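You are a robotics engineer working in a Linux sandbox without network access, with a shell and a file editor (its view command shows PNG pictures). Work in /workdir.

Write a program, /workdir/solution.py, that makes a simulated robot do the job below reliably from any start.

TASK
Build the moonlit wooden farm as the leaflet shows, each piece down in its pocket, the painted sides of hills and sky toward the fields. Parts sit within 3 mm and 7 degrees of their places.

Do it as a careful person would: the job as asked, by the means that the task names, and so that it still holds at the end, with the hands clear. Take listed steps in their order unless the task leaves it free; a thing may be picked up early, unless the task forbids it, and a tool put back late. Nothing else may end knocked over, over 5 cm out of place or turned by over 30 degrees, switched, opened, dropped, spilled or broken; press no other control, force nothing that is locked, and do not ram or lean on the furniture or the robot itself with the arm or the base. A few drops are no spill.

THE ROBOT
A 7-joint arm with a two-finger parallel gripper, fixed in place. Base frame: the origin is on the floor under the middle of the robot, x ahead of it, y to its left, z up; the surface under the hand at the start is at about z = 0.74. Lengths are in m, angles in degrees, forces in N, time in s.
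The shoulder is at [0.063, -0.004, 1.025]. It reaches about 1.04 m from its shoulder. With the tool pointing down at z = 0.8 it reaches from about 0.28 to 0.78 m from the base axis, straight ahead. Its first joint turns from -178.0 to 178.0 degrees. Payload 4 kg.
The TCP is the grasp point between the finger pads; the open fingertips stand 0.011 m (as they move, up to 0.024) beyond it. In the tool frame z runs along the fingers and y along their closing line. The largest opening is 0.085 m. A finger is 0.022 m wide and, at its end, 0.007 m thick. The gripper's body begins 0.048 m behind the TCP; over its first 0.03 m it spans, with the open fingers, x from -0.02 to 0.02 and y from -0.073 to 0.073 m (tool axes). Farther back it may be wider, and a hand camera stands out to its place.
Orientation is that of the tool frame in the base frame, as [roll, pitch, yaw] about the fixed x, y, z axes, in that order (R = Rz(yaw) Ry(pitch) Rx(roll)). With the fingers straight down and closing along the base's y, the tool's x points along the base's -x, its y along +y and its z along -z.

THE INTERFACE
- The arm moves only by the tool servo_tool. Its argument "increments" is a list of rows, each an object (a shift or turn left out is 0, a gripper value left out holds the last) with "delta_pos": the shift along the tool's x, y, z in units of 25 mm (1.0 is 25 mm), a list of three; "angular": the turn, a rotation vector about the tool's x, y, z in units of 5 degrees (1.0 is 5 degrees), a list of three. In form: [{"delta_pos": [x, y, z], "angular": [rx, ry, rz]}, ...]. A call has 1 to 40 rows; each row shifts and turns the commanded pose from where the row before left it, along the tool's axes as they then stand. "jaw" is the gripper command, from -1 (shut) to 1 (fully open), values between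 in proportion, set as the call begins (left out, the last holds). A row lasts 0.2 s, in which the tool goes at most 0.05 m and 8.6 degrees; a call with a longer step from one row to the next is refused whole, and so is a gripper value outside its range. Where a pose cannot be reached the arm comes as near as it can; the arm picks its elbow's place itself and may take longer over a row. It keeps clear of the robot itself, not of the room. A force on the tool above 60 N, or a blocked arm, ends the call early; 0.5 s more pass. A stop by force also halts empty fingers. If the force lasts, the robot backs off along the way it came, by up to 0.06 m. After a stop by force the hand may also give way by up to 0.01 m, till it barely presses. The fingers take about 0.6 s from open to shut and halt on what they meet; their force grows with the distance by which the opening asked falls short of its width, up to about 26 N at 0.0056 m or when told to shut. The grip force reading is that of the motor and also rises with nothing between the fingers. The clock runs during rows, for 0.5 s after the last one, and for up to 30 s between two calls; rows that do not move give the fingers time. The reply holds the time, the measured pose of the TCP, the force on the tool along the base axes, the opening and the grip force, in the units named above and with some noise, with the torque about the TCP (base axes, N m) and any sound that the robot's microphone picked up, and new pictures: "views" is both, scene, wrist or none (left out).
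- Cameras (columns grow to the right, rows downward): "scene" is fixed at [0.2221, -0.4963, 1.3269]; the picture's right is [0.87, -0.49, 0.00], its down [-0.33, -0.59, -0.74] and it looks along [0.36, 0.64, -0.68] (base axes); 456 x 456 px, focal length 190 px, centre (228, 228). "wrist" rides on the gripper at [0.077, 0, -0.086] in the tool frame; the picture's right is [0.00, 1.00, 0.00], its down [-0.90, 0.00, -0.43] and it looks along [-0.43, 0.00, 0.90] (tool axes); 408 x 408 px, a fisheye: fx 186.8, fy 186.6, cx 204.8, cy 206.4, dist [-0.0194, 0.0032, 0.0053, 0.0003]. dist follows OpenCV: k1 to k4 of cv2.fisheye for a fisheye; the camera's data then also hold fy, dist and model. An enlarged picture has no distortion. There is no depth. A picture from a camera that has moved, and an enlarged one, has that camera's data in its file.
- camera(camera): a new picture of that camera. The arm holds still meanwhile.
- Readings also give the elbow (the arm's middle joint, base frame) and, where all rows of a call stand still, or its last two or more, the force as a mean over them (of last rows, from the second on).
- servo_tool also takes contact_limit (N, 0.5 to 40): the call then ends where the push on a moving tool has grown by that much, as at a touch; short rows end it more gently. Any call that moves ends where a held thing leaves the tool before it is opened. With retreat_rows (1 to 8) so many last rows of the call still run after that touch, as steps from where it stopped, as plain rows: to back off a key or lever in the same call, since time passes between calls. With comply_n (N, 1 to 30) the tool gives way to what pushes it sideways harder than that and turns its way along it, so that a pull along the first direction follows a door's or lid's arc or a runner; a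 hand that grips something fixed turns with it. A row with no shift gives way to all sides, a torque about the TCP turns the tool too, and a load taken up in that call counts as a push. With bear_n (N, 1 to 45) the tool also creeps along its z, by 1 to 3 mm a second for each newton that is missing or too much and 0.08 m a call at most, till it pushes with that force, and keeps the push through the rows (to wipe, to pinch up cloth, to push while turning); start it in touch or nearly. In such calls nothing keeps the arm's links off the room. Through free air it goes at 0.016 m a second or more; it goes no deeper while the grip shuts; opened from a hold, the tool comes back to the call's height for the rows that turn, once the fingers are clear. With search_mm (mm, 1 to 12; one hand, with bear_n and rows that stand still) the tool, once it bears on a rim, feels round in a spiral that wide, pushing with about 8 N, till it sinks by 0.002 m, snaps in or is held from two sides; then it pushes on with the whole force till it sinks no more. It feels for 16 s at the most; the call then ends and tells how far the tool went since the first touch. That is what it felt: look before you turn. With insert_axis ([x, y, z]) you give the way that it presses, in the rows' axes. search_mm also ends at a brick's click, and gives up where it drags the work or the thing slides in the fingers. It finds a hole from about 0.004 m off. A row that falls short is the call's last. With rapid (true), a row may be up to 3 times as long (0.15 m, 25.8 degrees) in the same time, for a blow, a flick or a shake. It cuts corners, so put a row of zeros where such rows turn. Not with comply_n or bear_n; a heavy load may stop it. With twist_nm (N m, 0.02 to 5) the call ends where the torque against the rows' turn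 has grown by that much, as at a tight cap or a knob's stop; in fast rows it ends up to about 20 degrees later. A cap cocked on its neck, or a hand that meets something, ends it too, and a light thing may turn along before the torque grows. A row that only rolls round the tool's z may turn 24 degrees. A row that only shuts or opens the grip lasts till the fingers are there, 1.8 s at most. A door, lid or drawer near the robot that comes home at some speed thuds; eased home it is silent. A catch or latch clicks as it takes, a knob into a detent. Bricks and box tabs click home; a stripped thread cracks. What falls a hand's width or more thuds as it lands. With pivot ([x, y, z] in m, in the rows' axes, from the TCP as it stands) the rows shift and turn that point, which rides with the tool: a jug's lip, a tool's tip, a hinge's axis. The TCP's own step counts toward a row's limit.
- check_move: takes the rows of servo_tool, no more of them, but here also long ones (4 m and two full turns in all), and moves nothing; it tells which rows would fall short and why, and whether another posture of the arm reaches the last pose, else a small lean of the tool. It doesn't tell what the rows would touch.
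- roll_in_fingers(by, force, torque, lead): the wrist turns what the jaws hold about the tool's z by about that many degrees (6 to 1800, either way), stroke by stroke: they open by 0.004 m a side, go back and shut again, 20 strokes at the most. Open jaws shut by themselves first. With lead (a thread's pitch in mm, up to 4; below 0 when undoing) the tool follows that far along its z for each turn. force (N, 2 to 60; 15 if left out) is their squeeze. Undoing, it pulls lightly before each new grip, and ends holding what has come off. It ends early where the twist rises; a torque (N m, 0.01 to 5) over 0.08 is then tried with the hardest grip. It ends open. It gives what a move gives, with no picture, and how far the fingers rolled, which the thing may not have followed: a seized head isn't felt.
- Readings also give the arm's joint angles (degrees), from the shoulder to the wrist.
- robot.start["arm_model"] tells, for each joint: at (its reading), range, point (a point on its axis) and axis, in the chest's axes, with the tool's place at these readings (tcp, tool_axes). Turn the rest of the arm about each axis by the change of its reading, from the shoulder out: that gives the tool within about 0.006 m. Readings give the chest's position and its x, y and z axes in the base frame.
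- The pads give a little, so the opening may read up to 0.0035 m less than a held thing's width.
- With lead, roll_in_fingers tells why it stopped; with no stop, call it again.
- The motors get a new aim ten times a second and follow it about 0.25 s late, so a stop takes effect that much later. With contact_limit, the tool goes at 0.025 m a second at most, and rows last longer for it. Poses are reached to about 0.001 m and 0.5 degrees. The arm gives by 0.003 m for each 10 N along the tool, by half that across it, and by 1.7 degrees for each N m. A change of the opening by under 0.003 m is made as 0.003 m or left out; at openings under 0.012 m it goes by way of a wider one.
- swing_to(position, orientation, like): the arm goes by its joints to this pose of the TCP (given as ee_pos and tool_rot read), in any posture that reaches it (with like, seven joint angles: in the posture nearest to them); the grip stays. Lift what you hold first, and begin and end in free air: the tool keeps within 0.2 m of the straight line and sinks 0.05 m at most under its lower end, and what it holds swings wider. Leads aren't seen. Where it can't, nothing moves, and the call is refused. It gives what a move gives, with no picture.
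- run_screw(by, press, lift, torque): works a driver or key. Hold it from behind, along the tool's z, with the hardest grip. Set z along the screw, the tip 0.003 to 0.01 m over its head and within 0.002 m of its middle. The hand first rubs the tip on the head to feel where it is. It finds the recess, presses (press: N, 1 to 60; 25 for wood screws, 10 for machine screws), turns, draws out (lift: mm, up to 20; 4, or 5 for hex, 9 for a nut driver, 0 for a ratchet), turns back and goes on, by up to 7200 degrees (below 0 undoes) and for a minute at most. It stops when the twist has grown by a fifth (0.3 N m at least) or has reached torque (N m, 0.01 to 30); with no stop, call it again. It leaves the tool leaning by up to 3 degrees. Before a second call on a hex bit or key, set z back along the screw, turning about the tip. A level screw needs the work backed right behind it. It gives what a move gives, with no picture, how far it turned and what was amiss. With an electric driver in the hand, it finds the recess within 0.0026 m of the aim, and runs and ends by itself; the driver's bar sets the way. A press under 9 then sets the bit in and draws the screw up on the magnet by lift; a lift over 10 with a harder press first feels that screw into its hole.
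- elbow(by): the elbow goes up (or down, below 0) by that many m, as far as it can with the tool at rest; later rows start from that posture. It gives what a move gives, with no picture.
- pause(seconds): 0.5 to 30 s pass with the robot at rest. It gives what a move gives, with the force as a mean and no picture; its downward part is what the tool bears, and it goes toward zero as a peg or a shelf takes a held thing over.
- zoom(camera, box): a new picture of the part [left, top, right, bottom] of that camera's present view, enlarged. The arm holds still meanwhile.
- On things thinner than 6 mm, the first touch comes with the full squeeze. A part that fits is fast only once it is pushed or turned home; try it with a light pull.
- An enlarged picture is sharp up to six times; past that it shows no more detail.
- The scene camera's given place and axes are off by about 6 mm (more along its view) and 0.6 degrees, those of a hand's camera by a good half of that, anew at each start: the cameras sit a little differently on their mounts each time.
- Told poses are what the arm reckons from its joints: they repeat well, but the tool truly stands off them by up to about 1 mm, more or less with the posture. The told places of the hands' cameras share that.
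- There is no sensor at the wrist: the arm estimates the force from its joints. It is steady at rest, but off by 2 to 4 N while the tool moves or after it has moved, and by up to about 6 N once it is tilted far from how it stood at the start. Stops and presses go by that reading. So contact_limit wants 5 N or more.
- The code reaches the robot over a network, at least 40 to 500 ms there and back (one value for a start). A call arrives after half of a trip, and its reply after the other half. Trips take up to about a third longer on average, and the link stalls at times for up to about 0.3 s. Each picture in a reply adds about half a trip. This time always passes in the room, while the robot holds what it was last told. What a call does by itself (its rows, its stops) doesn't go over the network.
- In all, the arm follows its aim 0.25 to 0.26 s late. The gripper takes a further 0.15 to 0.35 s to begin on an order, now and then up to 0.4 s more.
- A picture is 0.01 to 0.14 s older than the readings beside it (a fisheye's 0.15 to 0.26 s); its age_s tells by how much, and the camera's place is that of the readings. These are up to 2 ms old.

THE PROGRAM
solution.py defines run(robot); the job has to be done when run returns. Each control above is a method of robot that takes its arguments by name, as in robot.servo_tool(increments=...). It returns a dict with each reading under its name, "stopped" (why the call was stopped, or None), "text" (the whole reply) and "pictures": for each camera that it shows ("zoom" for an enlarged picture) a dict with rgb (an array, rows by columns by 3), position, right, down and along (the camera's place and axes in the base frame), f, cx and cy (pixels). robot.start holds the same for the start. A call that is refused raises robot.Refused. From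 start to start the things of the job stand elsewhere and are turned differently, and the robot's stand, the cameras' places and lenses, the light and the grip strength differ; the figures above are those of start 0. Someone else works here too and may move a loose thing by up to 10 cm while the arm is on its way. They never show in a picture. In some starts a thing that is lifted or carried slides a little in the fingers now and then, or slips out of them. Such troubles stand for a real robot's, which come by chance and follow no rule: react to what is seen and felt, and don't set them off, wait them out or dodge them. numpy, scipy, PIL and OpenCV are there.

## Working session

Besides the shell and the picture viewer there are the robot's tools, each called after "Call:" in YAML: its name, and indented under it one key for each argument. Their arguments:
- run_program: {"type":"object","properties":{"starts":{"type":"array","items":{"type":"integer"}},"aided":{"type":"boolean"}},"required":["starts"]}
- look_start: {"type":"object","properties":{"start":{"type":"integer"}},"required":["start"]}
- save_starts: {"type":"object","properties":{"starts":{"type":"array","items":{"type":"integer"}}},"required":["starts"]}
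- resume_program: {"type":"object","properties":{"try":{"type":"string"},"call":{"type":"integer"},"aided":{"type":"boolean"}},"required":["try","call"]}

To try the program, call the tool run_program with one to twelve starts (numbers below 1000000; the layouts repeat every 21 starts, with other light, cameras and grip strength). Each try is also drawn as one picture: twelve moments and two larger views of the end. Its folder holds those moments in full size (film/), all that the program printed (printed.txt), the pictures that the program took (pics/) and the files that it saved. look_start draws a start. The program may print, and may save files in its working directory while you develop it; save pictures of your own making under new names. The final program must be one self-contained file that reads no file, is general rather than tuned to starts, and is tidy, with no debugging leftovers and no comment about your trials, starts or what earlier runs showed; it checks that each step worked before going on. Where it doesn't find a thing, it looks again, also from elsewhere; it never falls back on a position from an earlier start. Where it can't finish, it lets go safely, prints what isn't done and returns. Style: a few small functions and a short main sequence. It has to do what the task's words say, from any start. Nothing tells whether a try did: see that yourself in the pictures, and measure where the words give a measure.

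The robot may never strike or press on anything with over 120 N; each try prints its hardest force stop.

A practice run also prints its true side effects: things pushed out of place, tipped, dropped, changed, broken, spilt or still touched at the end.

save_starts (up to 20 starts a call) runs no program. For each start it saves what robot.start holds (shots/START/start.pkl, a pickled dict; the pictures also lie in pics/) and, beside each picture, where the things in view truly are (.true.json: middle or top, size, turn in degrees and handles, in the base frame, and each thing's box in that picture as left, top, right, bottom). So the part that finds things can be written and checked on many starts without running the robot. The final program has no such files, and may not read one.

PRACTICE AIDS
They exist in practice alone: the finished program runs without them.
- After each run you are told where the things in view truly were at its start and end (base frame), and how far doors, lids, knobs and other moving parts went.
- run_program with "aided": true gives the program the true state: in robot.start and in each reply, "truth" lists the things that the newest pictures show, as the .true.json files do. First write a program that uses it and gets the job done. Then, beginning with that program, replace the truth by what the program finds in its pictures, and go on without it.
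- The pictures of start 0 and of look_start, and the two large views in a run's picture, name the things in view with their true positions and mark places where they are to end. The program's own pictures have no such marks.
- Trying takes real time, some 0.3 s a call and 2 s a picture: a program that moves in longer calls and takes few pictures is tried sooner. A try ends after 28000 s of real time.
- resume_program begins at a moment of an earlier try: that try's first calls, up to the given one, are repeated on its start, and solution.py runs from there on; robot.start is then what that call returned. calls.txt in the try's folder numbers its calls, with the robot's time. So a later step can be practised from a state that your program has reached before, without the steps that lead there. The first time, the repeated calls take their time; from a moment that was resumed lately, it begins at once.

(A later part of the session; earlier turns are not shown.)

```bash
cd /workdir; wc -l src/*.py dev/*.py; ls runs | tail -5
```

```text
    97 src/10_geometry.py
   110 src/20_kit.py
    73 src/30_view.py
   118 src/40_board.py
   141 src/45_pieces.py
    57 src/47_scene.py
   183 src/50_arm.py
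    59 src/60_plan.py
    65 src/70_setup.py
   277 src/80_job.py
   104 dev/base.py
     6 dev/build.py
  1160 dev/core.py
    40 dev/exp1.py
    72 dev/fitboard.py
    25 dev/gather.py
    22 dev/hook.py
    36 dev/meas.py
    12 dev/mont.py
     7 dev/t10.py
    27 dev/t11.py
    21 dev/t12.py
    21 dev/t2.py
    19 dev/t3.py
    11 dev/t4.py
    30 dev/t5.py
     8 dev/t6.py
    18 dev/t7.py
    19 dev/t8.py
    13 dev/t9.py
    15 dev/t_board.py
    50 dev/util.py
     5 dev/v1.py
    18 dev/v2.py
  2939 total
013_start4
013_start7
013_start8
014_start13
014_start4
```

```bash
cd /workdir; cat src/80_job.py
```

```text
# ---------------------------------------------------------------- building

class Builder:
    def __init__(self, robot):
        self.arm = Arm(robot)
        self.eye = Eye(self.arm)
        self.scene = explore(self.arm, self.eye)
        self.held, self.grasp = None, None
        keep("board", "", self.scene.board, [])  # DEV

    # moving about

    def headroom(self, relief, tool, gap):
        """How far the hand and what it holds are above the things around, at this pose."""
        points = hand_points(round(gap, 3))
        if self.held:
            points = np.vstack([points, apply(inverse(self.grasp), self.held.shape.cloud)])
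        points = apply(tool, points)
        return (points[:, 2] - relief.at(points, 4)).min()

    def above(self, tool, gap, room):
        """The pose straight above, where the hand is clear of everything by so much."""
        return shift(z=max(0, room - self.headroom(self.scene.relief(self.held), tool, gap))) @ tool

    def go(self, target, gap=None, rest=0):
        """Goes up, across and down to the target, no higher than what is in the way demands."""
        arm, relief = self.arm, self.scene.relief(self.held)
        span = max(gap or 0, arm.state["finger_gap"])
        ends = [frame(pose[:3, :3], (*pose[:2, 3], 0)) for pose in (arm.aim, target)]
        height = 0.015 - min(self.headroom(relief, pose, span) for pose in ends + arm.way(*ends, 12 * MM))
        corners = [shift(z=max(height, pose[2, 3])) @ end for pose, end in zip((arm.aim, target), ends)]
        options = {} if gap is None else {"jaw": jaw(gap)}
        if corners[0][2, 3] > arm.aim[2, 3] + 2 * MM and arm.move(corners[0], pace=25 * MM):
            raise Failed("stopped while rising")
        if arm.move(corners[1], *[target] * int(height > target[2, 3]), rest=rest, **options):
            raise Failed("stopped on the way")

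    def turn_hand(self, twist):
        """Makes a large twist of the empty hand in the free air over the fields."""
        if self.arm.needs_swing(twist):
            self.go(self.arm.pose_at(np.r_[apply(self.scene.board, (-0.05, 0, 0.19)), 0, 0, 0, self.arm.twist(self.arm.aim)]))
            self.arm.twist_to(twist)

    # looking

    def look_around(self):
        """Surveys the table again for the pieces that aren't where they were."""
        self.turn_hand(0)
        self.go(self.eye.vantage(apply(self.scene.board, (-0.1, 0, 0)), 0.4 * Z), 0.085)
        views = survey(self.arm, self.eye, self.scene.board, SURVEY)
        for piece in self.scene.pieces:
            if piece.pose is not None and piece not in self.scene.seated.values():
                if likeness(piece.shape, piece.pose, showing(views, piece.shape, piece.pose), self.scene.ground) < 0.3:
                    note("  gone", piece.name)  # DEV
                    piece.pose = None
        self.scene.search(views, self.scene.pieces)

    def close_ups(self, piece):
        ends = [0] if piece.shape.size[1] < 0.2 else (-0.09, 0.09)
        return [self.eye.zoom(apply(piece.pose, piece.shape.middle + end * Y), min(piece.shape.radius + 0.025, 0.085)) for end in ends]

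    def inspect(self, piece, twist):
        """Finds a piece anew in close-ups from two sides, and returns them."""
        arm, views, stops = self.arm, [], 0
        self.turn_hand(twist)
        others, top = self.scene.relief(piece), np.vstack(piece.solids())[:, 2].max()
        outward = apply(turn(Z, arm.bearing(piece.middle)), -Y)
        for (x, y), lean in itertools.product(((0, 0.08), (0, -0.08), (-0.08, 0), (0.06, 0), (0, 0)), [0]):
            for lean in (0, 20, 35):
                tool = arm.pose_at(np.r_[piece.middle[:2], top + 0.16, lean * outward, twist])
                tool = shift(*(tool[:2, :2] @ (x, y))) @ tool @ shift(*-self.eye.place[:3, 3])
                tool = self.above(tool, 0.07, 0.02)
                sight = np.linspace(np.r_[piece.middle[:2], top], (tool @ self.eye.place)[:3, 3], 60)
                if stops < 2 and (sight[:, 2] > others.at(sight, 2)).all() and arm.posture(tool) is not None:
                    self.go(tool, 0.07, rest=3)
                    views, stops = views + self.close_ups(piece), stops + 1
                    break
        before = piece.pose
        score, piece.pose = fit_resting(piece.shape, piece.pose, views, self.scene.ground, 0.01)
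        note("  inspect", piece.name, stops, score, vec(inverse(before) @ piece.pose)); keep("inspect", piece.name, piece.pose, views)  # DEV
        if piece.shape.radius < 0.05 or score < 0.45:
            piece.pose = None
            self.scene.search(views, [piece], 0.85)
        if piece.pose is None:
            raise Failed(f"the {piece.name} is not where it was")
        return views

    # handling

    def pick(self, piece, plan, views):
        arm, gap = self.arm, plan.width + PICK_ROOM
        self.turn_hand(arm.twist(piece.pose @ plan.grasp))
        top = np.vstack(piece.solids())[:, 2].max()
        rise = top - apply(piece.pose @ plan.grasp, hand_points(round(gap, 3)))[:, 2].min()
        self.go(self.above(shift(z=rise + 0.025) @ piece.pose @ plan.grasp, gap, 0.015), gap, rest=3)
        last = self.close_ups(piece)
        before = piece.pose
        piece.pose = fit_piece(piece.shape, piece.pose, views + last, self.scene.ground, (5, 5, 0.3, 0.01, 0.01, 3), (3, 1.5, 1))
        score = likeness(piece.shape, piece.pose, last, self.scene.ground)
        note("  hover", score, vec(inverse(before) @ piece.pose)); keep("hover", piece.name, piece.pose, last)  # DEV
        if score < 0.25:
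            raise Failed(f"the {piece.name} has moved")
        tool = piece.pose @ plan.grasp
        upward = unit(Z - tool[2, 1] * tool[:3, 1])
        arm.trim(shift(*upward * (rise + 0.006)) @ tool, pace=10 * MM)
        if arm.trim(tool, pace=5 * MM, contact_limit=10) and apart(arm.pose, tool)[0] > 2 * MM:
            raise Failed(f"the fingers met something beside the {piece.name}")
        gripped = arm.grip(0)
        note("  grip", gripped * 1000, plan.width * 1000, vec(inverse(tool) @ arm.pose))  # DEV
        if abs(gripped - plan.width) > 4 * MM:
            arm.grip(max(gap, gripped + RELEASE_ROOM))
            raise Failed(f"the fingers missed the {piece.name}")
        self.held, self.grasp = piece, inverse(piece.pose) @ arm.pose
        slip = inverse(plan.grasp) @ self.grasp
        self.grasp = plan.grasp @ shift(slip[0, 3], 0, slip[2, 3]) @ turn(Y, np.degrees(slip[0, 2]))

    def check_grasp(self):
        """Measures how the piece sits in the fingers, and returns the view."""
        piece, tool = self.held, self.arm.pose
        piece.pose = tool @ inverse(self.grasp)
        views = self.close_ups(piece)
        pose = fit_piece(piece.shape, piece.pose, views, self.scene.ground, (1, 0.3, 1, 0.5, 2, 0.3), (6, 3, 1.5, 1), tool[:3, :3])
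        note("  inhand", likeness(piece.shape, piece.pose, views, self.scene.ground), likeness(piece.shape, pose, views, self.scene.ground), "mid", tool[:3, :3].T @ (apply(pose, piece.shape.middle) - piece.middle) * 1000, "rot", vec(inverse(tool) @ pose @ inverse(piece.pose) @ tool)[3:], "gap", self.arm.state["finger_gap"] * 1000); keep("held0", piece.name, piece.pose, views); keep("held", piece.name, pose, views)  # DEV
        if likeness(piece.shape, pose, views, self.scene.ground) > likeness(piece.shape, piece.pose, views, self.scene.ground) + 0.15:
            note("  SLID")  # DEV
            piece.pose, self.grasp = pose, inverse(pose) @ tool

    def check_board(self, point):
        scene = self.scene
        view = self.eye.zoom(point, 0.07)
        view.hidden += view.silhouette([solid for piece in scene.pieces for solid in piece.solids()])
        rims = rim_points([name for name in POCKETS if name not in scene.seated] or ["sky"])
        board, _, share = fit_board([view], scene.board, self.eye.mount, (2, 1), (0.3, 0.3, 0.01, 0.01, 0.01, 0.05), FIXED, rims)
        note("  board", share, vec(inverse(scene.board) @ board).round(2).tolist())  # DEV
        if share > 0.6:
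            scene.board = board

    def insert(self, place, twin):
        """Lowers the held piece into its place, feeling for the pocket if it lands on the rim."""
        arm, sink = self.arm, self.held.shape.sink
        for attempt in range(3):
            self.go(self.above(shift(z=sink + 0.015) @ self.scene.seat(place) @ twin @ self.grasp, arm.state["finger_gap"], 0.015), rest=3)
            self.check_grasp()
            self.check_board(self.scene.seat(place)[:3, 3] + 0.02 * arm.pose[:3, 0])
            home = self.scene.seat(place) @ twin @ self.grasp
            if arm.trim(shift(z=sink + 0.009) @ home, pace=10 * MM) or arm.trim(shift(z=sink + 0.003) @ home, pace=3 * MM):
                raise Failed("stopped above the pocket")
            note("  over", (vec(arm.pose @ inverse(shift(z=sink + 0.003) @ home))[3:]).round(2).tolist(), (arm.pose[:3, 3] - home[:3, 3] - (sink + 0.003) * Z) * 1000, "j3", arm.state["joint angles"][2])  # DEV
            arm.trim(shift(z=-0.002) @ home, pace=2 * MM, contact_limit=6)
            note("  down", (arm.pose[:3, 3] - home[:3, 3]) * 1000, arm.state["wrist_force"])  # DEV
            if arm.pose[2, 3] - home[2, 3] > 2 * MM:
                arm.move(rest=3, bear_n=8, search_mm=4, insert_axis=(-arm.pose[2, :3]).tolist())
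                arm.aim = arm.pose
                note("  SEARCH", (arm.pose[:3, 3] - home[:3, 3]) * 1000, arm.state["wrist_force"], [l for l in arm.state["text"].split("\n") if l.split(":")[0] not in arm.state])  # DEV
            if arm.pose[2, 3] - home[2, 3] < 2 * MM:
                return
        raise Failed(f"the {place} does not go in")

    def release(self):
        self.held.pose = self.arm.pose @ inverse(self.grasp)
        self.arm.grip(max(self.arm.state["finger_gap"] + RELEASE_ROOM, 0.0135))
        self.held = None

    def check_seat(self, piece, seat):
        """Looks whether the piece just released sits home."""
        arm = self.arm
        rise = np.vstack(piece.solids())[:, 2].max() - apply(arm.pose, 0.024 * Z)[2]
        if arm.move(shift(z=rise + 0.03) @ arm.aim, pace=20 * MM, rest=3):
            raise Failed("stopped while rising")
        views = self.close_ups(piece)
        ground = self.scene.ground
        piece.pose = fit_piece(piece.shape, seat, views, ground, (0.3, 0.3, 1, 1, 1, 1), (5, 3, 1.5, 1))
        score = likeness(piece.shape, piece.pose, views, ground)
        note("  seat", score, vec(inverse(seat) @ piece.pose)); keep("seat", piece.name, piece.pose, views)  # DEV
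        piece.pose = frame(seat[:3, :3], np.r_[seat[:2, 3] + (piece.middle - seat[:3, 3])[:2].clip(-0.5 * MM, 0.5 * MM), seat[2, 3]])

    def free_spots(self, piece):
        """Level places on the mat with the most room around them."""
        relief = self.scene.relief(piece)
        room = cv2.distanceTransform(np.uint8(np.abs(relief.heights - TABLE_Z - MAT_TOP) < MM), cv2.DIST_L2, 5)
        for _ in range(2):
            cell = np.array(np.unravel_index(room.argmax(), room.shape))
            cv2.circle(room, cell[::-1].tolist(), 50, 0, -1)
            yield shift(*(cell - Relief.CELLS // 2) * Relief.CELL, TABLE_Z + MAT_TOP)

    def plan_aside(self, piece):
        """A move to a free spot: upright if possible, else lying so that it can be stood up next."""
        shape, relief, spots = piece.shape, self.scene.relief(piece), list(self.free_spots(piece))

        def targets(rest):
            rest = rest @ shift(*-shape.middle)
            rest = shift(z=-apply(rest, shape.points)[:, 2].min()) @ rest
            return [spot @ turn(Z, yaw) @ rest for spot in spots for yaw in range(0, 360, 30)]

        plan = plan_move(self.arm, relief, shape, piece.pose, targets(shape.rests[0]), 55)
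        if plan and plan.cost < 260:
            return plan
        for rest in sorted(shape.rests[1:], key=lambda rest: -rest[2, 2]):
            for target in targets(rest):
                after = plan_move(self.arm, relief, shape, target, targets(shape.rests[0]), 55)
                twins = shape.twins if shape.folds else [turn(Z, flip - np.degrees(np.arctan2(piece.pose[2, 1], piece.pose[2, 0]))) for flip in (0, 180)]
                first = after and after.cost < 260 and plan_move(self.arm, relief, shape, piece.pose, [target @ twin for twin in twins], 55)
                if first:
                    return first
        return plan

    def put_down(self, target):
        arm = self.arm
        self.go(self.above(target @ self.grasp, arm.state["finger_gap"], 0.015), rest=3)
        self.check_grasp()
        arm.trim(shift(z=0.005) @ target @ self.grasp, pace=5 * MM)
        arm.trim(shift(z=-0.001) @ target @ self.grasp, pace=MM, contact_limit=6)
        self.release()

    def fit(self, place):
        """One try at bringing a piece nearer to its place, or into it."""
        scene = self.scene
        pieces = [piece for piece in scene.pieces if piece.name == kind(place) and piece not in scene.seated.values()]
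        if any(piece.pose is None for piece in pieces):
            self.look_around()
        pieces = sorted((piece for piece in pieces if piece.pose is not None), key=lambda piece: -piece.pose[2, 2])
        if not pieces:
            raise Failed(f"the {kind(place)} is not in sight")

        def direct(piece):
            if place == "sky" and piece.pose[:3, 0] @ scene.board[:3, 0] < 0:
                piece.pose = piece.pose @ turn(Z, 180)
            return plan_move(self.arm, scene.relief(piece), piece.shape, piece.pose, [scene.seat(place) @ twin for twin in piece.shape.twins], 20)

        plan, piece = min(((direct(piece), piece) for piece in pieces), key=lambda choice: choice[0].cost if choice[0] else np.inf)
        views = self.inspect(piece, self.arm.twist(piece.pose @ plan.grasp) if plan else 0)
        plan = direct(piece)
        aside = None if plan else self.plan_aside(piece)
        if not (plan or aside):
            raise Failed(f"the {piece.name} can't be reached")
        note("  plan", "direct" if plan else "ASIDE", (plan or aside).cost, vec((plan or aside).grasp)[:3], "pitch", angle(-Z, (plan or aside).grasp[:3, 2]), "tilt", angle(Z, (plan or aside).target[:3, 2]))  # DEV
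        self.pick(piece, plan or aside, views)
        if aside:
            return self.put_down(aside.target)
        twin = inverse(scene.seat(place)) @ plan.target
        self.insert(place, twin)
        self.release()
        self.check_seat(piece, scene.seat(place) @ twin)
        scene.seated[place] = piece

    def recover(self):
        """Gets the hand empty after a step that failed."""
        piece = self.held
        if piece and self.arm.state["finger_gap"] > 4 * MM:
            try:
                pose = self.arm.pose @ inverse(self.grasp)
                self.put_down(next(self.free_spots(piece)) @ frame(pose[:3, :3], -Z * (piece.shape.points @ pose[2, :3]).min()))
                return
            except Failed:
                pass
        if piece:
            self.arm.grip(self.arm.state["finger_gap"] + 0.015)
            self.held = piece.pose = None


def run(robot):
    builder = Builder(robot)
    for place in STEPS:
        for _ in range(5):
            if place in builder.scene.seated or place in STACKED and STACKED[place][0] not in builder.scene.seated:
                break
            note("STEP", place)  # DEV
            try:
                builder.fit(place)
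            except Failed as trouble:
                note("  FAILED", trouble)  # DEV
                builder.recover()
                if "reached" in str(trouble):
                    break
    builder.go(builder.eye.vantage(apply(builder.scene.board, (-0.1, 0, 0)), 0.35 * Z, builder.arm.twist(builder.arm.aim)), rest=2)
    builder.eye.zoom(builder.scene.board[:3, 3], 0.15)  # DEV
    print("not done:", [place for place in STEPS if place not in builder.scene.seated])
```

```bash
cd /workdir; cat src/10_geometry.py src/20_kit.py src/30_view.py src/40_board.py
```

```text
"""Builds the moonlit wooden farm in the order of its leaflet, guided by the hand camera."""
import functools
import itertools
from collections import namedtuple

import cv2
import numpy as np
from scipy.optimize import least_squares
from scipy.spatial import ConvexHull
from scipy.spatial.transform import Rotation

MM = 0.001
X, Y, Z = np.eye(3)


class Failed(Exception):
    """A step did not work."""


# ---------------------------------------------------------------- poses

def frame(rotation=np.eye(3), position=(0, 0, 0)):
    pose = np.eye(4)
    pose[:3, :3], pose[:3, 3] = rotation, position
    return pose


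def shift(x=0.0, y=0.0, z=0.0):
    return frame(position=(x, y, z))


def turn(axis, degrees):
    return frame(cv2.Rodrigues(np.radians(degrees) * np.asarray(axis, float))[0])


def nudge(step):
    """The pose for a shift (mm) and a rotation vector (degrees)."""
    return shift(*np.asarray(step[:3]) * MM) @ turn(step[3:6], 1.0)


def inverse(pose):
    return frame(pose[:3, :3].T, -pose[:3, :3].T @ pose[:3, 3])


def apply(pose, points):
    return np.asarray(points) @ pose[:3, :3].T + pose[:3, 3]


def unit(vectors):
    return vectors / np.maximum(np.linalg.norm(vectors, axis=-1, keepdims=True), 1e-12)


def angle(a, b):
    return np.degrees(np.arccos(np.clip(unit(a) @ unit(b), -1, 1)))


def apart(a, b):
    """The distance (m) and the angle (degrees) between two poses."""
    cosine = (np.trace(a[:3, :3].T @ b[:3, :3]) - 1) / 2
    return np.linalg.norm(a[:3, 3] - b[:3, 3]), np.degrees(np.arccos(np.clip(cosine, -1, 1)))


def about(point, rotation):
    return shift(*point) @ rotation @ shift(*-point)


class Relief:
    """A map of the heights of convex solids above the table."""
    CELL, CELLS = 1.5 * MM, 1400

    def __init__(self, solids=(), below=None):
        self.heights = np.full((self.CELLS,) * 2, TABLE_Z, np.float32) if below is None else below.heights.copy()
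        self.grown = {0: self.heights}
        for corners in solids:
            cells = self.cells(corners)
            mask = np.zeros(np.ptp(cells, axis=0) + 1, np.uint8)
            cv2.fillConvexPoly(mask, cv2.convexHull((cells - cells.min(0))[:, ::-1].astype(np.int32)), 1)
            cells = np.argwhere(mask) + cells.min(0)
            planes = ConvexHull(corners).equations
            planes = planes[planes[:, 2] > 0.15]
            tops = (-((cells - self.CELLS // 2) * self.CELL @ planes[:, :2].T + planes[:, 3]) / planes[:, 2]).min(1)
            self.heights[tuple(cells.T)] = np.maximum(self.heights[tuple(cells.T)], tops)

    def cells(self, points):
        return (np.round(points[..., :2] / self.CELL).astype(int) + self.CELLS // 2).clip(0, self.CELLS - 1)

    def at(self, points, around=0):
        """The greatest height within so many cells of each point."""
        if around not in self.grown:
            self.grown[around] = cv2.dilate(self.heights, cv2.getStructuringElement(cv2.MORPH_ELLIPSE, (2 * around + 1,) * 2))
        return self.grown[around][tuple(np.moveaxis(self.cells(points), -1, 0))]

    def cut(self, points):
        """The points, raised to the surface where they are below it."""
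        return np.c_[points[:, :2], np.maximum(points[:, 2], self.at(points))]


# ---------------------------------------------------------------- the kit (sizes in mm)

TABLE_Z = 0.74
MAT_TOP, RACK_TOP, BOARD_TOP = 8.7 * MM, 22.7 * MM, 28.7 * MM

# In the board's frame x runs from the fields to the sky and y to the left.
# A pocket is (x, y, diameter) or (x, y, depth, width, turn).
POCKETS = {
    "green tile": (-70, 75, 31, 31, 45), "red tile": (-70, 15, 31, 31, 45), "olive tile": (-70, -45, 31, 31, 45),
    "farmhouse": (-6, -78, 27, 51, 0), "barn": (-13, 100, 27, 45, 0),
    "pumpkin": (-34, -15, 17), "silo": (-10, 48, 23),
    "left tree": (4, 5, 11), "middle tree": (4, -30, 11), "right tree": (-48, -112, 11),
    "wide hill": (30, 62.5, 10, 116, 0), "narrow hill": (30, -75, 10, 91, 0),
    "olive hill": (52, 0, 10, 241, 0), "moon": (71, -35, 9, 13, 0), "sky": (90, 0, 10, 241, 0),
}


def ring(radius, height, count=24):
    angles = np.linspace(0, 2 * np.pi, count, endpoint=False)
    return np.c_[radius * np.cos(angles), radius * np.sin(angles), np.full(count, height)]


def box(xs, ys, zs):
    return np.array(list(itertools.product(xs, ys, zs))) * MM


def block(depth, width, bottom, top):
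    return box((-depth / 2, depth / 2), (-width / 2, width / 2), (bottom, top))


def lathed(*profile):
    return np.vstack([ring(radius, height) for radius, height in profile]) * MM


def gabled(length, *profile):
    return np.vstack([block(2 * half, length, height, height)[::2] for half, height in profile])


class Shape:
    """A kind of piece, as painted convex solids above its foot.

    It looks alike after a turn by 360 / folds (0: round), sinks so far into its pocket, can lie at these
    tilts about its y axis, and has holds for the fingers: (turn of the closing line from x, width, y, z).
    """

    def __init__(self, *solids, folds, sink, tilts, holds):
        self.solids, self.paint, self.folds, self.sink, self.holds = solids, solids[0][0], folds, sink * MM, holds
        self.rests = [turn(Y, tilt) for tilt in (0, *tilts)] + [turn(X, 90)] * (folds == len(holds) == 2)
        self.twins = [turn(Z, yaw) for yaw in range(0, 360, 360 // (folds or 24))]
        self.points = np.vstack([points for _, points in solids])
        lines = [np.linspace(points[:, None], points, 12).reshape(-1, 3) for _, points in solids if len(points) < 20]
        self.cloud = np.unique(np.vstack([self.points, *lines]).round(3), axis=0)
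        self.size = np.ptp(self.points, axis=0)
        self.middle = Z * self.size[2] / 2
        self.radius = np.linalg.norm(self.points - self.middle, axis=1).max()


def tile(paint):
    return Shape((paint, block(30, 30, 0, 18)), folds=4, sink=8, tilts=[90], holds=[(0, 30, 0, 14), (90, 30, 0, 14)])


def house(paint, width, height):
    return Shape((paint, block(26, width, 0, height)), ("wood", block(10, 20, height, height + 5)),
                 folds=2, sink=8, tilts=(90, 180), holds=[(0, 26, 0, 24), (90, width, 0, 24)])


def roof(paint, length, tilts, *profile):
    return Shape((paint, gabled(length, (16, 0), (16, 8), *profile)),
                 folds=2, sink=5, tilts=tilts, holds=[(0, 32, 0, 5), (90, length, 0, 10)])


def panel(paint, hold, *skyline):
    posts = [box((-4.5, 4.5), [y], (0, top)) for y, top in skyline]
    return Shape(*[(paint, np.vstack(pair)) for pair in zip(posts, posts[1:])],
                 folds=1, sink=10, tilts=(90, -90), holds=[(0, 9, *hold)])


SHAPES = {
    "green tile": tile("green"), "red tile": tile("red"), "olive tile": tile("olive"),
    "farmhouse": house("white", 50, 40), "barn": house("red", 44, 36),
    "pumpkin": Shape(("orange", lathed((8.5, 9), (12.3, 13), (13.5, 20), (11.5, 26), (5, 29.5))),
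                     ("orange", lathed((8, 0), (8, 9))), ("green", lathed((2, 29), (2, 35))),
                     folds=0, sink=8, tilts=[80], holds=[(0, 27, 0, 20)]),
    "silo": Shape(("white", lathed((11, 0), (11, 56))), ("wood", lathed((4, 56), (4, 62))),
                  folds=0, sink=8, tilts=[90], holds=[(0, 22, 0, 36)]),
    "dome": Shape(("grey", lathed((13, 0), (13, 11), (9, 18), (1, 23))), folds=0, sink=6, tilts=(90, 120), holds=[(0, 26, 0, 7)]),
    "farmhouse roof": roof("grey", 56, [132], (0.7, 25)), "barn roof": roof("brown", 50, (122, 150), (10, 17.5), (0.5, 23)),
    "tree": Shape(("leaf", lathed((7, 17), (13, 23), (13, 30), (2, 66))), ("bark", lathed((5, 0), (5, 18))),
                  folds=0, sink=10, tilts=[107], holds=[(0, 26, 0, 27)]),
    "chimney": Shape(("red", block(12, 12, 0, 28)), folds=4, sink=13, tilts=[90], holds=[(0, 12, 0, 22), (90, 12, 0, 22)]),
    "wide hill": panel("green", (10, 57), (-57.5, 34.5), (0, 64.5), (20, 71.5), (57.5, 74)),
    "narrow hill": panel("green", (-8, 57), (-45, 72), (-10, 66.5), (21, 54), (45, 37)),
    "olive hill": panel("olive", (35, 83), (-120, 96), (-30, 81.5), (0, 84.5), (50, 94.5), (85, 90.5), (120, 78.5)),
    "moon": Shape(("white", lathed((20, -4), (20, 4))[:, ::-1] + 116 * MM * Z), ("navy", block(8, 12, 0, 98)),
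                  folds=2, sink=10, tilts=[90], holds=[(0, 8, 0, 116)]),
    "sky": panel("navy", (0, 125), (-120, 127), (-70, 135.5), (0, 139), (70, 135.5), (120, 127)),
}

# The leaflet's steps, and for the pieces that sit on another one, that one and the height on it.
STEPS = ["green tile", "red tile", "olive tile", "farmhouse", "barn", "pumpkin", "silo", "dome", "farmhouse roof",
         "barn roof", "left tree", "middle tree", "right tree", "chimney", "wide hill", "narrow hill", "olive hill",
         "moon", "sky"]
STACKED = {"dome": ("silo", 56), "farmhouse roof": ("farmhouse", 40), "barn roof": ("barn", 36),
           "chimney": ("farmhouse roof", 12)}

BOARD = block(210, 280, -20, 0)
RACK = box((-196, 20), (-130, 130), (-14, 0))
LEAFLET = gabled(424, (130, 0), (4, 277)) + 128 * MM * X


# ---------------------------------------------------------------- pictures

# The ranges of log(red / green), log(blue / green) and brightness, with the table as grey of 190.
PAINTS = {
    "green": ((-1.1, -0.2), (-0.85, -0.1), (0, 300)), "leaf": ((-0.8, -0.15), (-1.8, -0.6), (0, 300)),
    "olive": ((-0.16, 0.28), (-2.4, -0.65), (0, 300)), "orange": ((0.35, 1.1), (-2.2, -0.7), (20, 330)),
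    "red": ((0.72, 1.7), (-0.75, 0.05), (20, 330)), "brown": ((0.42, 0.85), (-0.75, -0.15), (0, 220)),
    "bark": ((0.55, 1.4), (-1.4, -0.45), (0, 220)), "wood": ((0.06, 0.34), (-0.62, -0.17), (30, 330)),
    "navy": ((-0.3, 0.12), (0.06, 0.7), (-20, 170)), "grey": ((-0.12, 0.12), (-0.2, 0.16), (0, 118)),
    "white": ((-0.14, 0.15), (-0.225, -0.025), (60, 330)),
}


class View:
    """A picture with its camera; mount corrects the camera's told pose, gain its colours."""

    def __init__(self, picture, mount=np.eye(4), gain=1.0):
        axes = Rotation.from_matrix(np.array([picture[k] for k in ("right", "down", "along")]).T)
        self.told = frame(axes.as_matrix(), picture["position"])
        self.pose = self.told @ mount
        self.focal = np.array([picture["f"], picture.get("fy", picture["f"])])
        self.centre = np.array([picture["cx"], picture["cy"]]) - 0.5
        self.distortion = picture.get("dist")
        self.raw = picture["rgb"]
        self.hidden = np.zeros(self.raw.shape[:2], np.float32)
        self.balance(gain)

    def balance(self, gain):
        """Sets the colours, and for each paint how well each pixel matches it (0 to 1)."""
        self.rgb = (self.raw * gain).astype(np.float32)
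        self.rgb[(self.raw[..., 1] > 250) & (self.raw[..., 2] > 200)] = (255, 250, 230)
        smooth = cv2.GaussianBlur(self.rgb, (0, 0), 0.7) + 4
        traits = np.log(smooth[..., 0] / smooth[..., 1]), np.log(smooth[..., 2] / smooth[..., 1]), smooth.max(-1) - 4
        self.paints = {name: 1 / (1 + np.max([np.abs(2 * trait - low - high) / (high - low)
                                              for trait, (low, high) in zip(traits, ranges)], 0) ** 8)
                       for name, ranges in PAINTS.items()}
        self.painted = np.max([match for name, match in self.paints.items() if name != "wood"], 0)

    def project(self, points, pose=None):
        local = apply(inverse(self.pose if pose is None else pose), points)
        if self.distortion is None:
            return self.centre + self.focal * local[..., :2] / np.maximum(local[..., 2:], 5 * MM)
        theta = np.arctan2(np.linalg.norm(local[..., :2], axis=-1, keepdims=True), local[..., 2:])
        radius = theta * np.polyval([*self.distortion[::-1], 1], theta ** 2)
        return self.centre + self.focal * radius * unit(local[..., :2])

    def on_level(self, pixels, height):
        rays = np.insert((pixels - self.centre) / self.focal, 2, 1.0, axis=-1) @ self.pose[:3, :3].T
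        return self.pose[:3, 3] + rays * (height - self.pose[2, 3]) / rays[..., 2:]

    def pixel_size(self, point):
        return max((point - self.pose[:3, 3]) @ self.pose[:3, 2], 0.05) / self.focal[0]

    def shows(self, pixels, margin=3):
        inside = ((pixels > margin) & (pixels < np.array(self.hidden.shape[::-1]) - 1 - margin)).all(-1)
        return inside & (sample(self.hidden, pixels) < 0.5)

    def silhouette(self, solids):
        return filled(self.hidden.shape, [self.project(corners) for corners in solids])


def filled(size, polygons):
    mask = np.zeros(size, np.float32)
    for pixels in polygons:
        cv2.fillConvexPoly(mask, cv2.convexHull(pixels.clip(-9999, 9999).round().astype(np.int32)), 1)
    return mask


def sample(image, pixels):
    grid = np.array(pixels, np.float32, ndmin=3)
    return cv2.remap(image, grid, None, cv2.INTER_CUBIC).reshape(pixels.shape[:-1] + image.shape[2:])


# ---------------------------------------------------------------- the board and its surroundings

GRID = 3 * MM


def pocket_outline(x, y, depth, width=None, yaw=0):
    """The corners of a pocket's rim, anticlockwise, in the board's frame."""
    if width is None:
        corners = ring(depth / 2, 0, 24)
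    else:
        corners = np.array([(1, 1, 0), (-1, 1, 0), (-1, -1, 0), (1, -1, 0)]) * (depth / 2, width / 2, 0)
    return apply(shift(x, y) @ turn(Z, yaw), corners) * MM


def rim_points(names):
    """Points on the rims of these pockets, and the rims' directions there."""
    points, directions = [], []
    for name in names:
        corners = pocket_outline(*POCKETS[name])
        for a, b in zip(corners, np.roll(corners, -1, 0)):
            count = int(np.linalg.norm(b - a) / (5 * MM)) + 1
            points += [a + (b - a) * (k + 0.5) / count for k in range(count)]
            directions += [unit(b - a)] * count
    return np.array(points), np.array(directions)


def level_grid(centre, height):
    span = np.arange(-0.6, 0.6, GRID)
    return np.stack(np.meshgrid(centre[0] + span, centre[1] + span, [height], indexing="ij"), -1)[:, :, 0]


def match_board(view):
    """The likeliest pose of the board, by the pattern of its dark pockets."""
    grid = level_grid(view.pose[:3, 3], TABLE_Z + BOARD_TOP)
    top_view = cv2.GaussianBlur(sample(view.rgb, view.project(grid)), (0, 0), 0.8).clip(1)
    grey = np.log(top_view.mean(-1) + 10)
    wood = (top_view[..., 0] > 1.2 * top_view[..., 2]) & (top_view[..., 0] > 25)
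    dark = (cv2.morphologyEx(grey, cv2.MORPH_CLOSE, np.ones((7, 7))) - grey).clip(0, 0.4) * wood
    best = (-1.0, None)
    for yaw in range(0, 360, 4):
        pattern = np.zeros((480, 480), np.float32)
        for pocket in POCKETS.values():
            corners = np.round(apply(turn(Z, yaw), pocket_outline(*pocket))[:, 1::-1] / GRID * 4 + 240)
            cv2.fillPoly(pattern, [corners.astype(np.int32)], 1.0 if pocket[2] < 20 else 0.3)
        pattern = cv2.GaussianBlur(pattern, (0, 0), 4)[::4, ::4]
        scores = cv2.matchTemplate(dark, pattern, cv2.TM_CCOEFF_NORMED) * (cv2.blur(dark, (120, 120)) > 0.005)[60:-59, 60:-59]
        row, column = np.unravel_index(scores.argmax(), scores.shape)
        if scores[row, column] > best[0]:
            best = (scores[row, column], shift(*grid[row + 60, column + 60]) @ turn(Z, yaw))
    return best[1]


def painted_area(views, centre, paint):
    """The points, level with the centre, of the largest area near it that all the views see in this paint."""
    grid = level_grid(centre, centre[2])
    seen = np.min([np.where(view.shows(view.project(grid)), sample(cv2.blur(view.paints[paint], (5, 5)), view.project(grid)), 9)
                   for view in views], 0)
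    areas = cv2.connectedComponents(cv2.medianBlur(np.uint8((seen > 0.65) & (seen < 9)), 3))[1]
    near = np.bincount(areas[np.linalg.norm(grid - centre, axis=-1) < 0.3], minlength=2)
    if near[1:].max() < 500:
        raise Failed(f"no {paint} area is in sight")
    return grid[areas == 1 + near[1:].argmax()][:, :2].astype(np.float32)


def find_mat(views, board):
    """The corners of the wooden mat under the board."""
    corners = cv2.boxPoints(cv2.minAreaRect(painted_area(views, apply(board, (MAT_TOP - BOARD_TOP) * Z), "wood")))
    return np.array([(x, y, z) for x, y in corners for z in (TABLE_Z, TABLE_Z + MAT_TOP)])


def find_leaflet(views, board):
    """The corners of the leaflet's stand, by the lower edge of its white page."""
    page = painted_area(views, apply(board, 0.3 * X - BOARD_TOP * Z), "white")
    corners = cv2.approxPolyDP(cv2.convexHull(page), 5 * MM, True)[:, 0]
    a, b = max(zip(corners, np.roll(corners, -1, 0)), key=lambda side: (side[0] - side[1]) @ board[:2, 1])
    edge = shift(*a, TABLE_Z) @ turn(Z, np.degrees(np.arctan2(b[0] - a[0], a[1] - b[1])))
    back, left = ((page - a) @ edge[:2, :2]).T
    return apply(edge @ shift(y=(left[back < 0.03].min() + left[back < 0.03].max()) / 2), LEAFLET)


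def find_rims(view, board, points, directions, reach):
    """Where rim points truly show, looking up to reach (mm) across the rim: points, pixels, normals."""
    pixels = view.project(apply(board, points))
    along = view.project(apply(board, points + MM * directions)) - pixels
    normals = unit(along[:, ::-1] * (-1, 1))
    span = max(2.5, reach * np.median(np.linalg.norm(along, axis=1)))
    steps = np.arange(-span - 1, span + 1, 0.125)
    grey = np.log(sample(view.rgb, pixels[:, None] + steps[:, None] * normals[:, None]).mean(-1) + 400)
    rise = grey[:, 12:] - grey[:, :-12]
    best = rise.argmax(1)
    good = (rise.max(1) > 0.008) & (best > 0) & (best < rise.shape[1] - 1) & view.shows(pixels + span * normals) & view.shows(pixels - span * normals)
    return points[good], (pixels + steps[best + 6, None] * normals)[good], normals[good]


def fit_board(views, board, mount, reaches, board_play, mount_play, rims=None):
    """Adjusts the board's pose and the camera's mount, each within its play, to the rims in the views.

    Returns both, and the share of the rim points in sight that then fit.
    """
    points, directions = rim_points(POCKETS) if rims is None else rims
    play, step = np.r_[board_play, mount_play], np.zeros(12)

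    def misfit(step):
        placed, mounted = board @ nudge((step * play)[:6]), mount @ nudge((step * play)[6:])
        return np.concatenate([((view.project(apply(placed, at), view.told @ mounted) - pixels) * normals).sum(1)
                               for view, (at, pixels, normals) in zip(views, found)] + [0.3 * step])

    for reach in reaches:
        for view in views:
            view.pose = view.told @ mount @ nudge((step * play)[6:])
        found = [find_rims(view, board @ nudge(step * play), points, directions, reach) for view in views]
        step = least_squares(misfit, step, loss="cauchy", f_scale=0.4 * reach, max_nfev=15).x
    fitting = np.sum(np.abs(misfit(step)[:-12]) < 1.5)
    board, mount = board @ nudge(step * play), mount @ nudge((step * play)[6:])
    in_sight = sum(view.shows(view.project(apply(board, points))).sum() for view in views)
    return board, mount, fitting / max(in_sight, 40)
```

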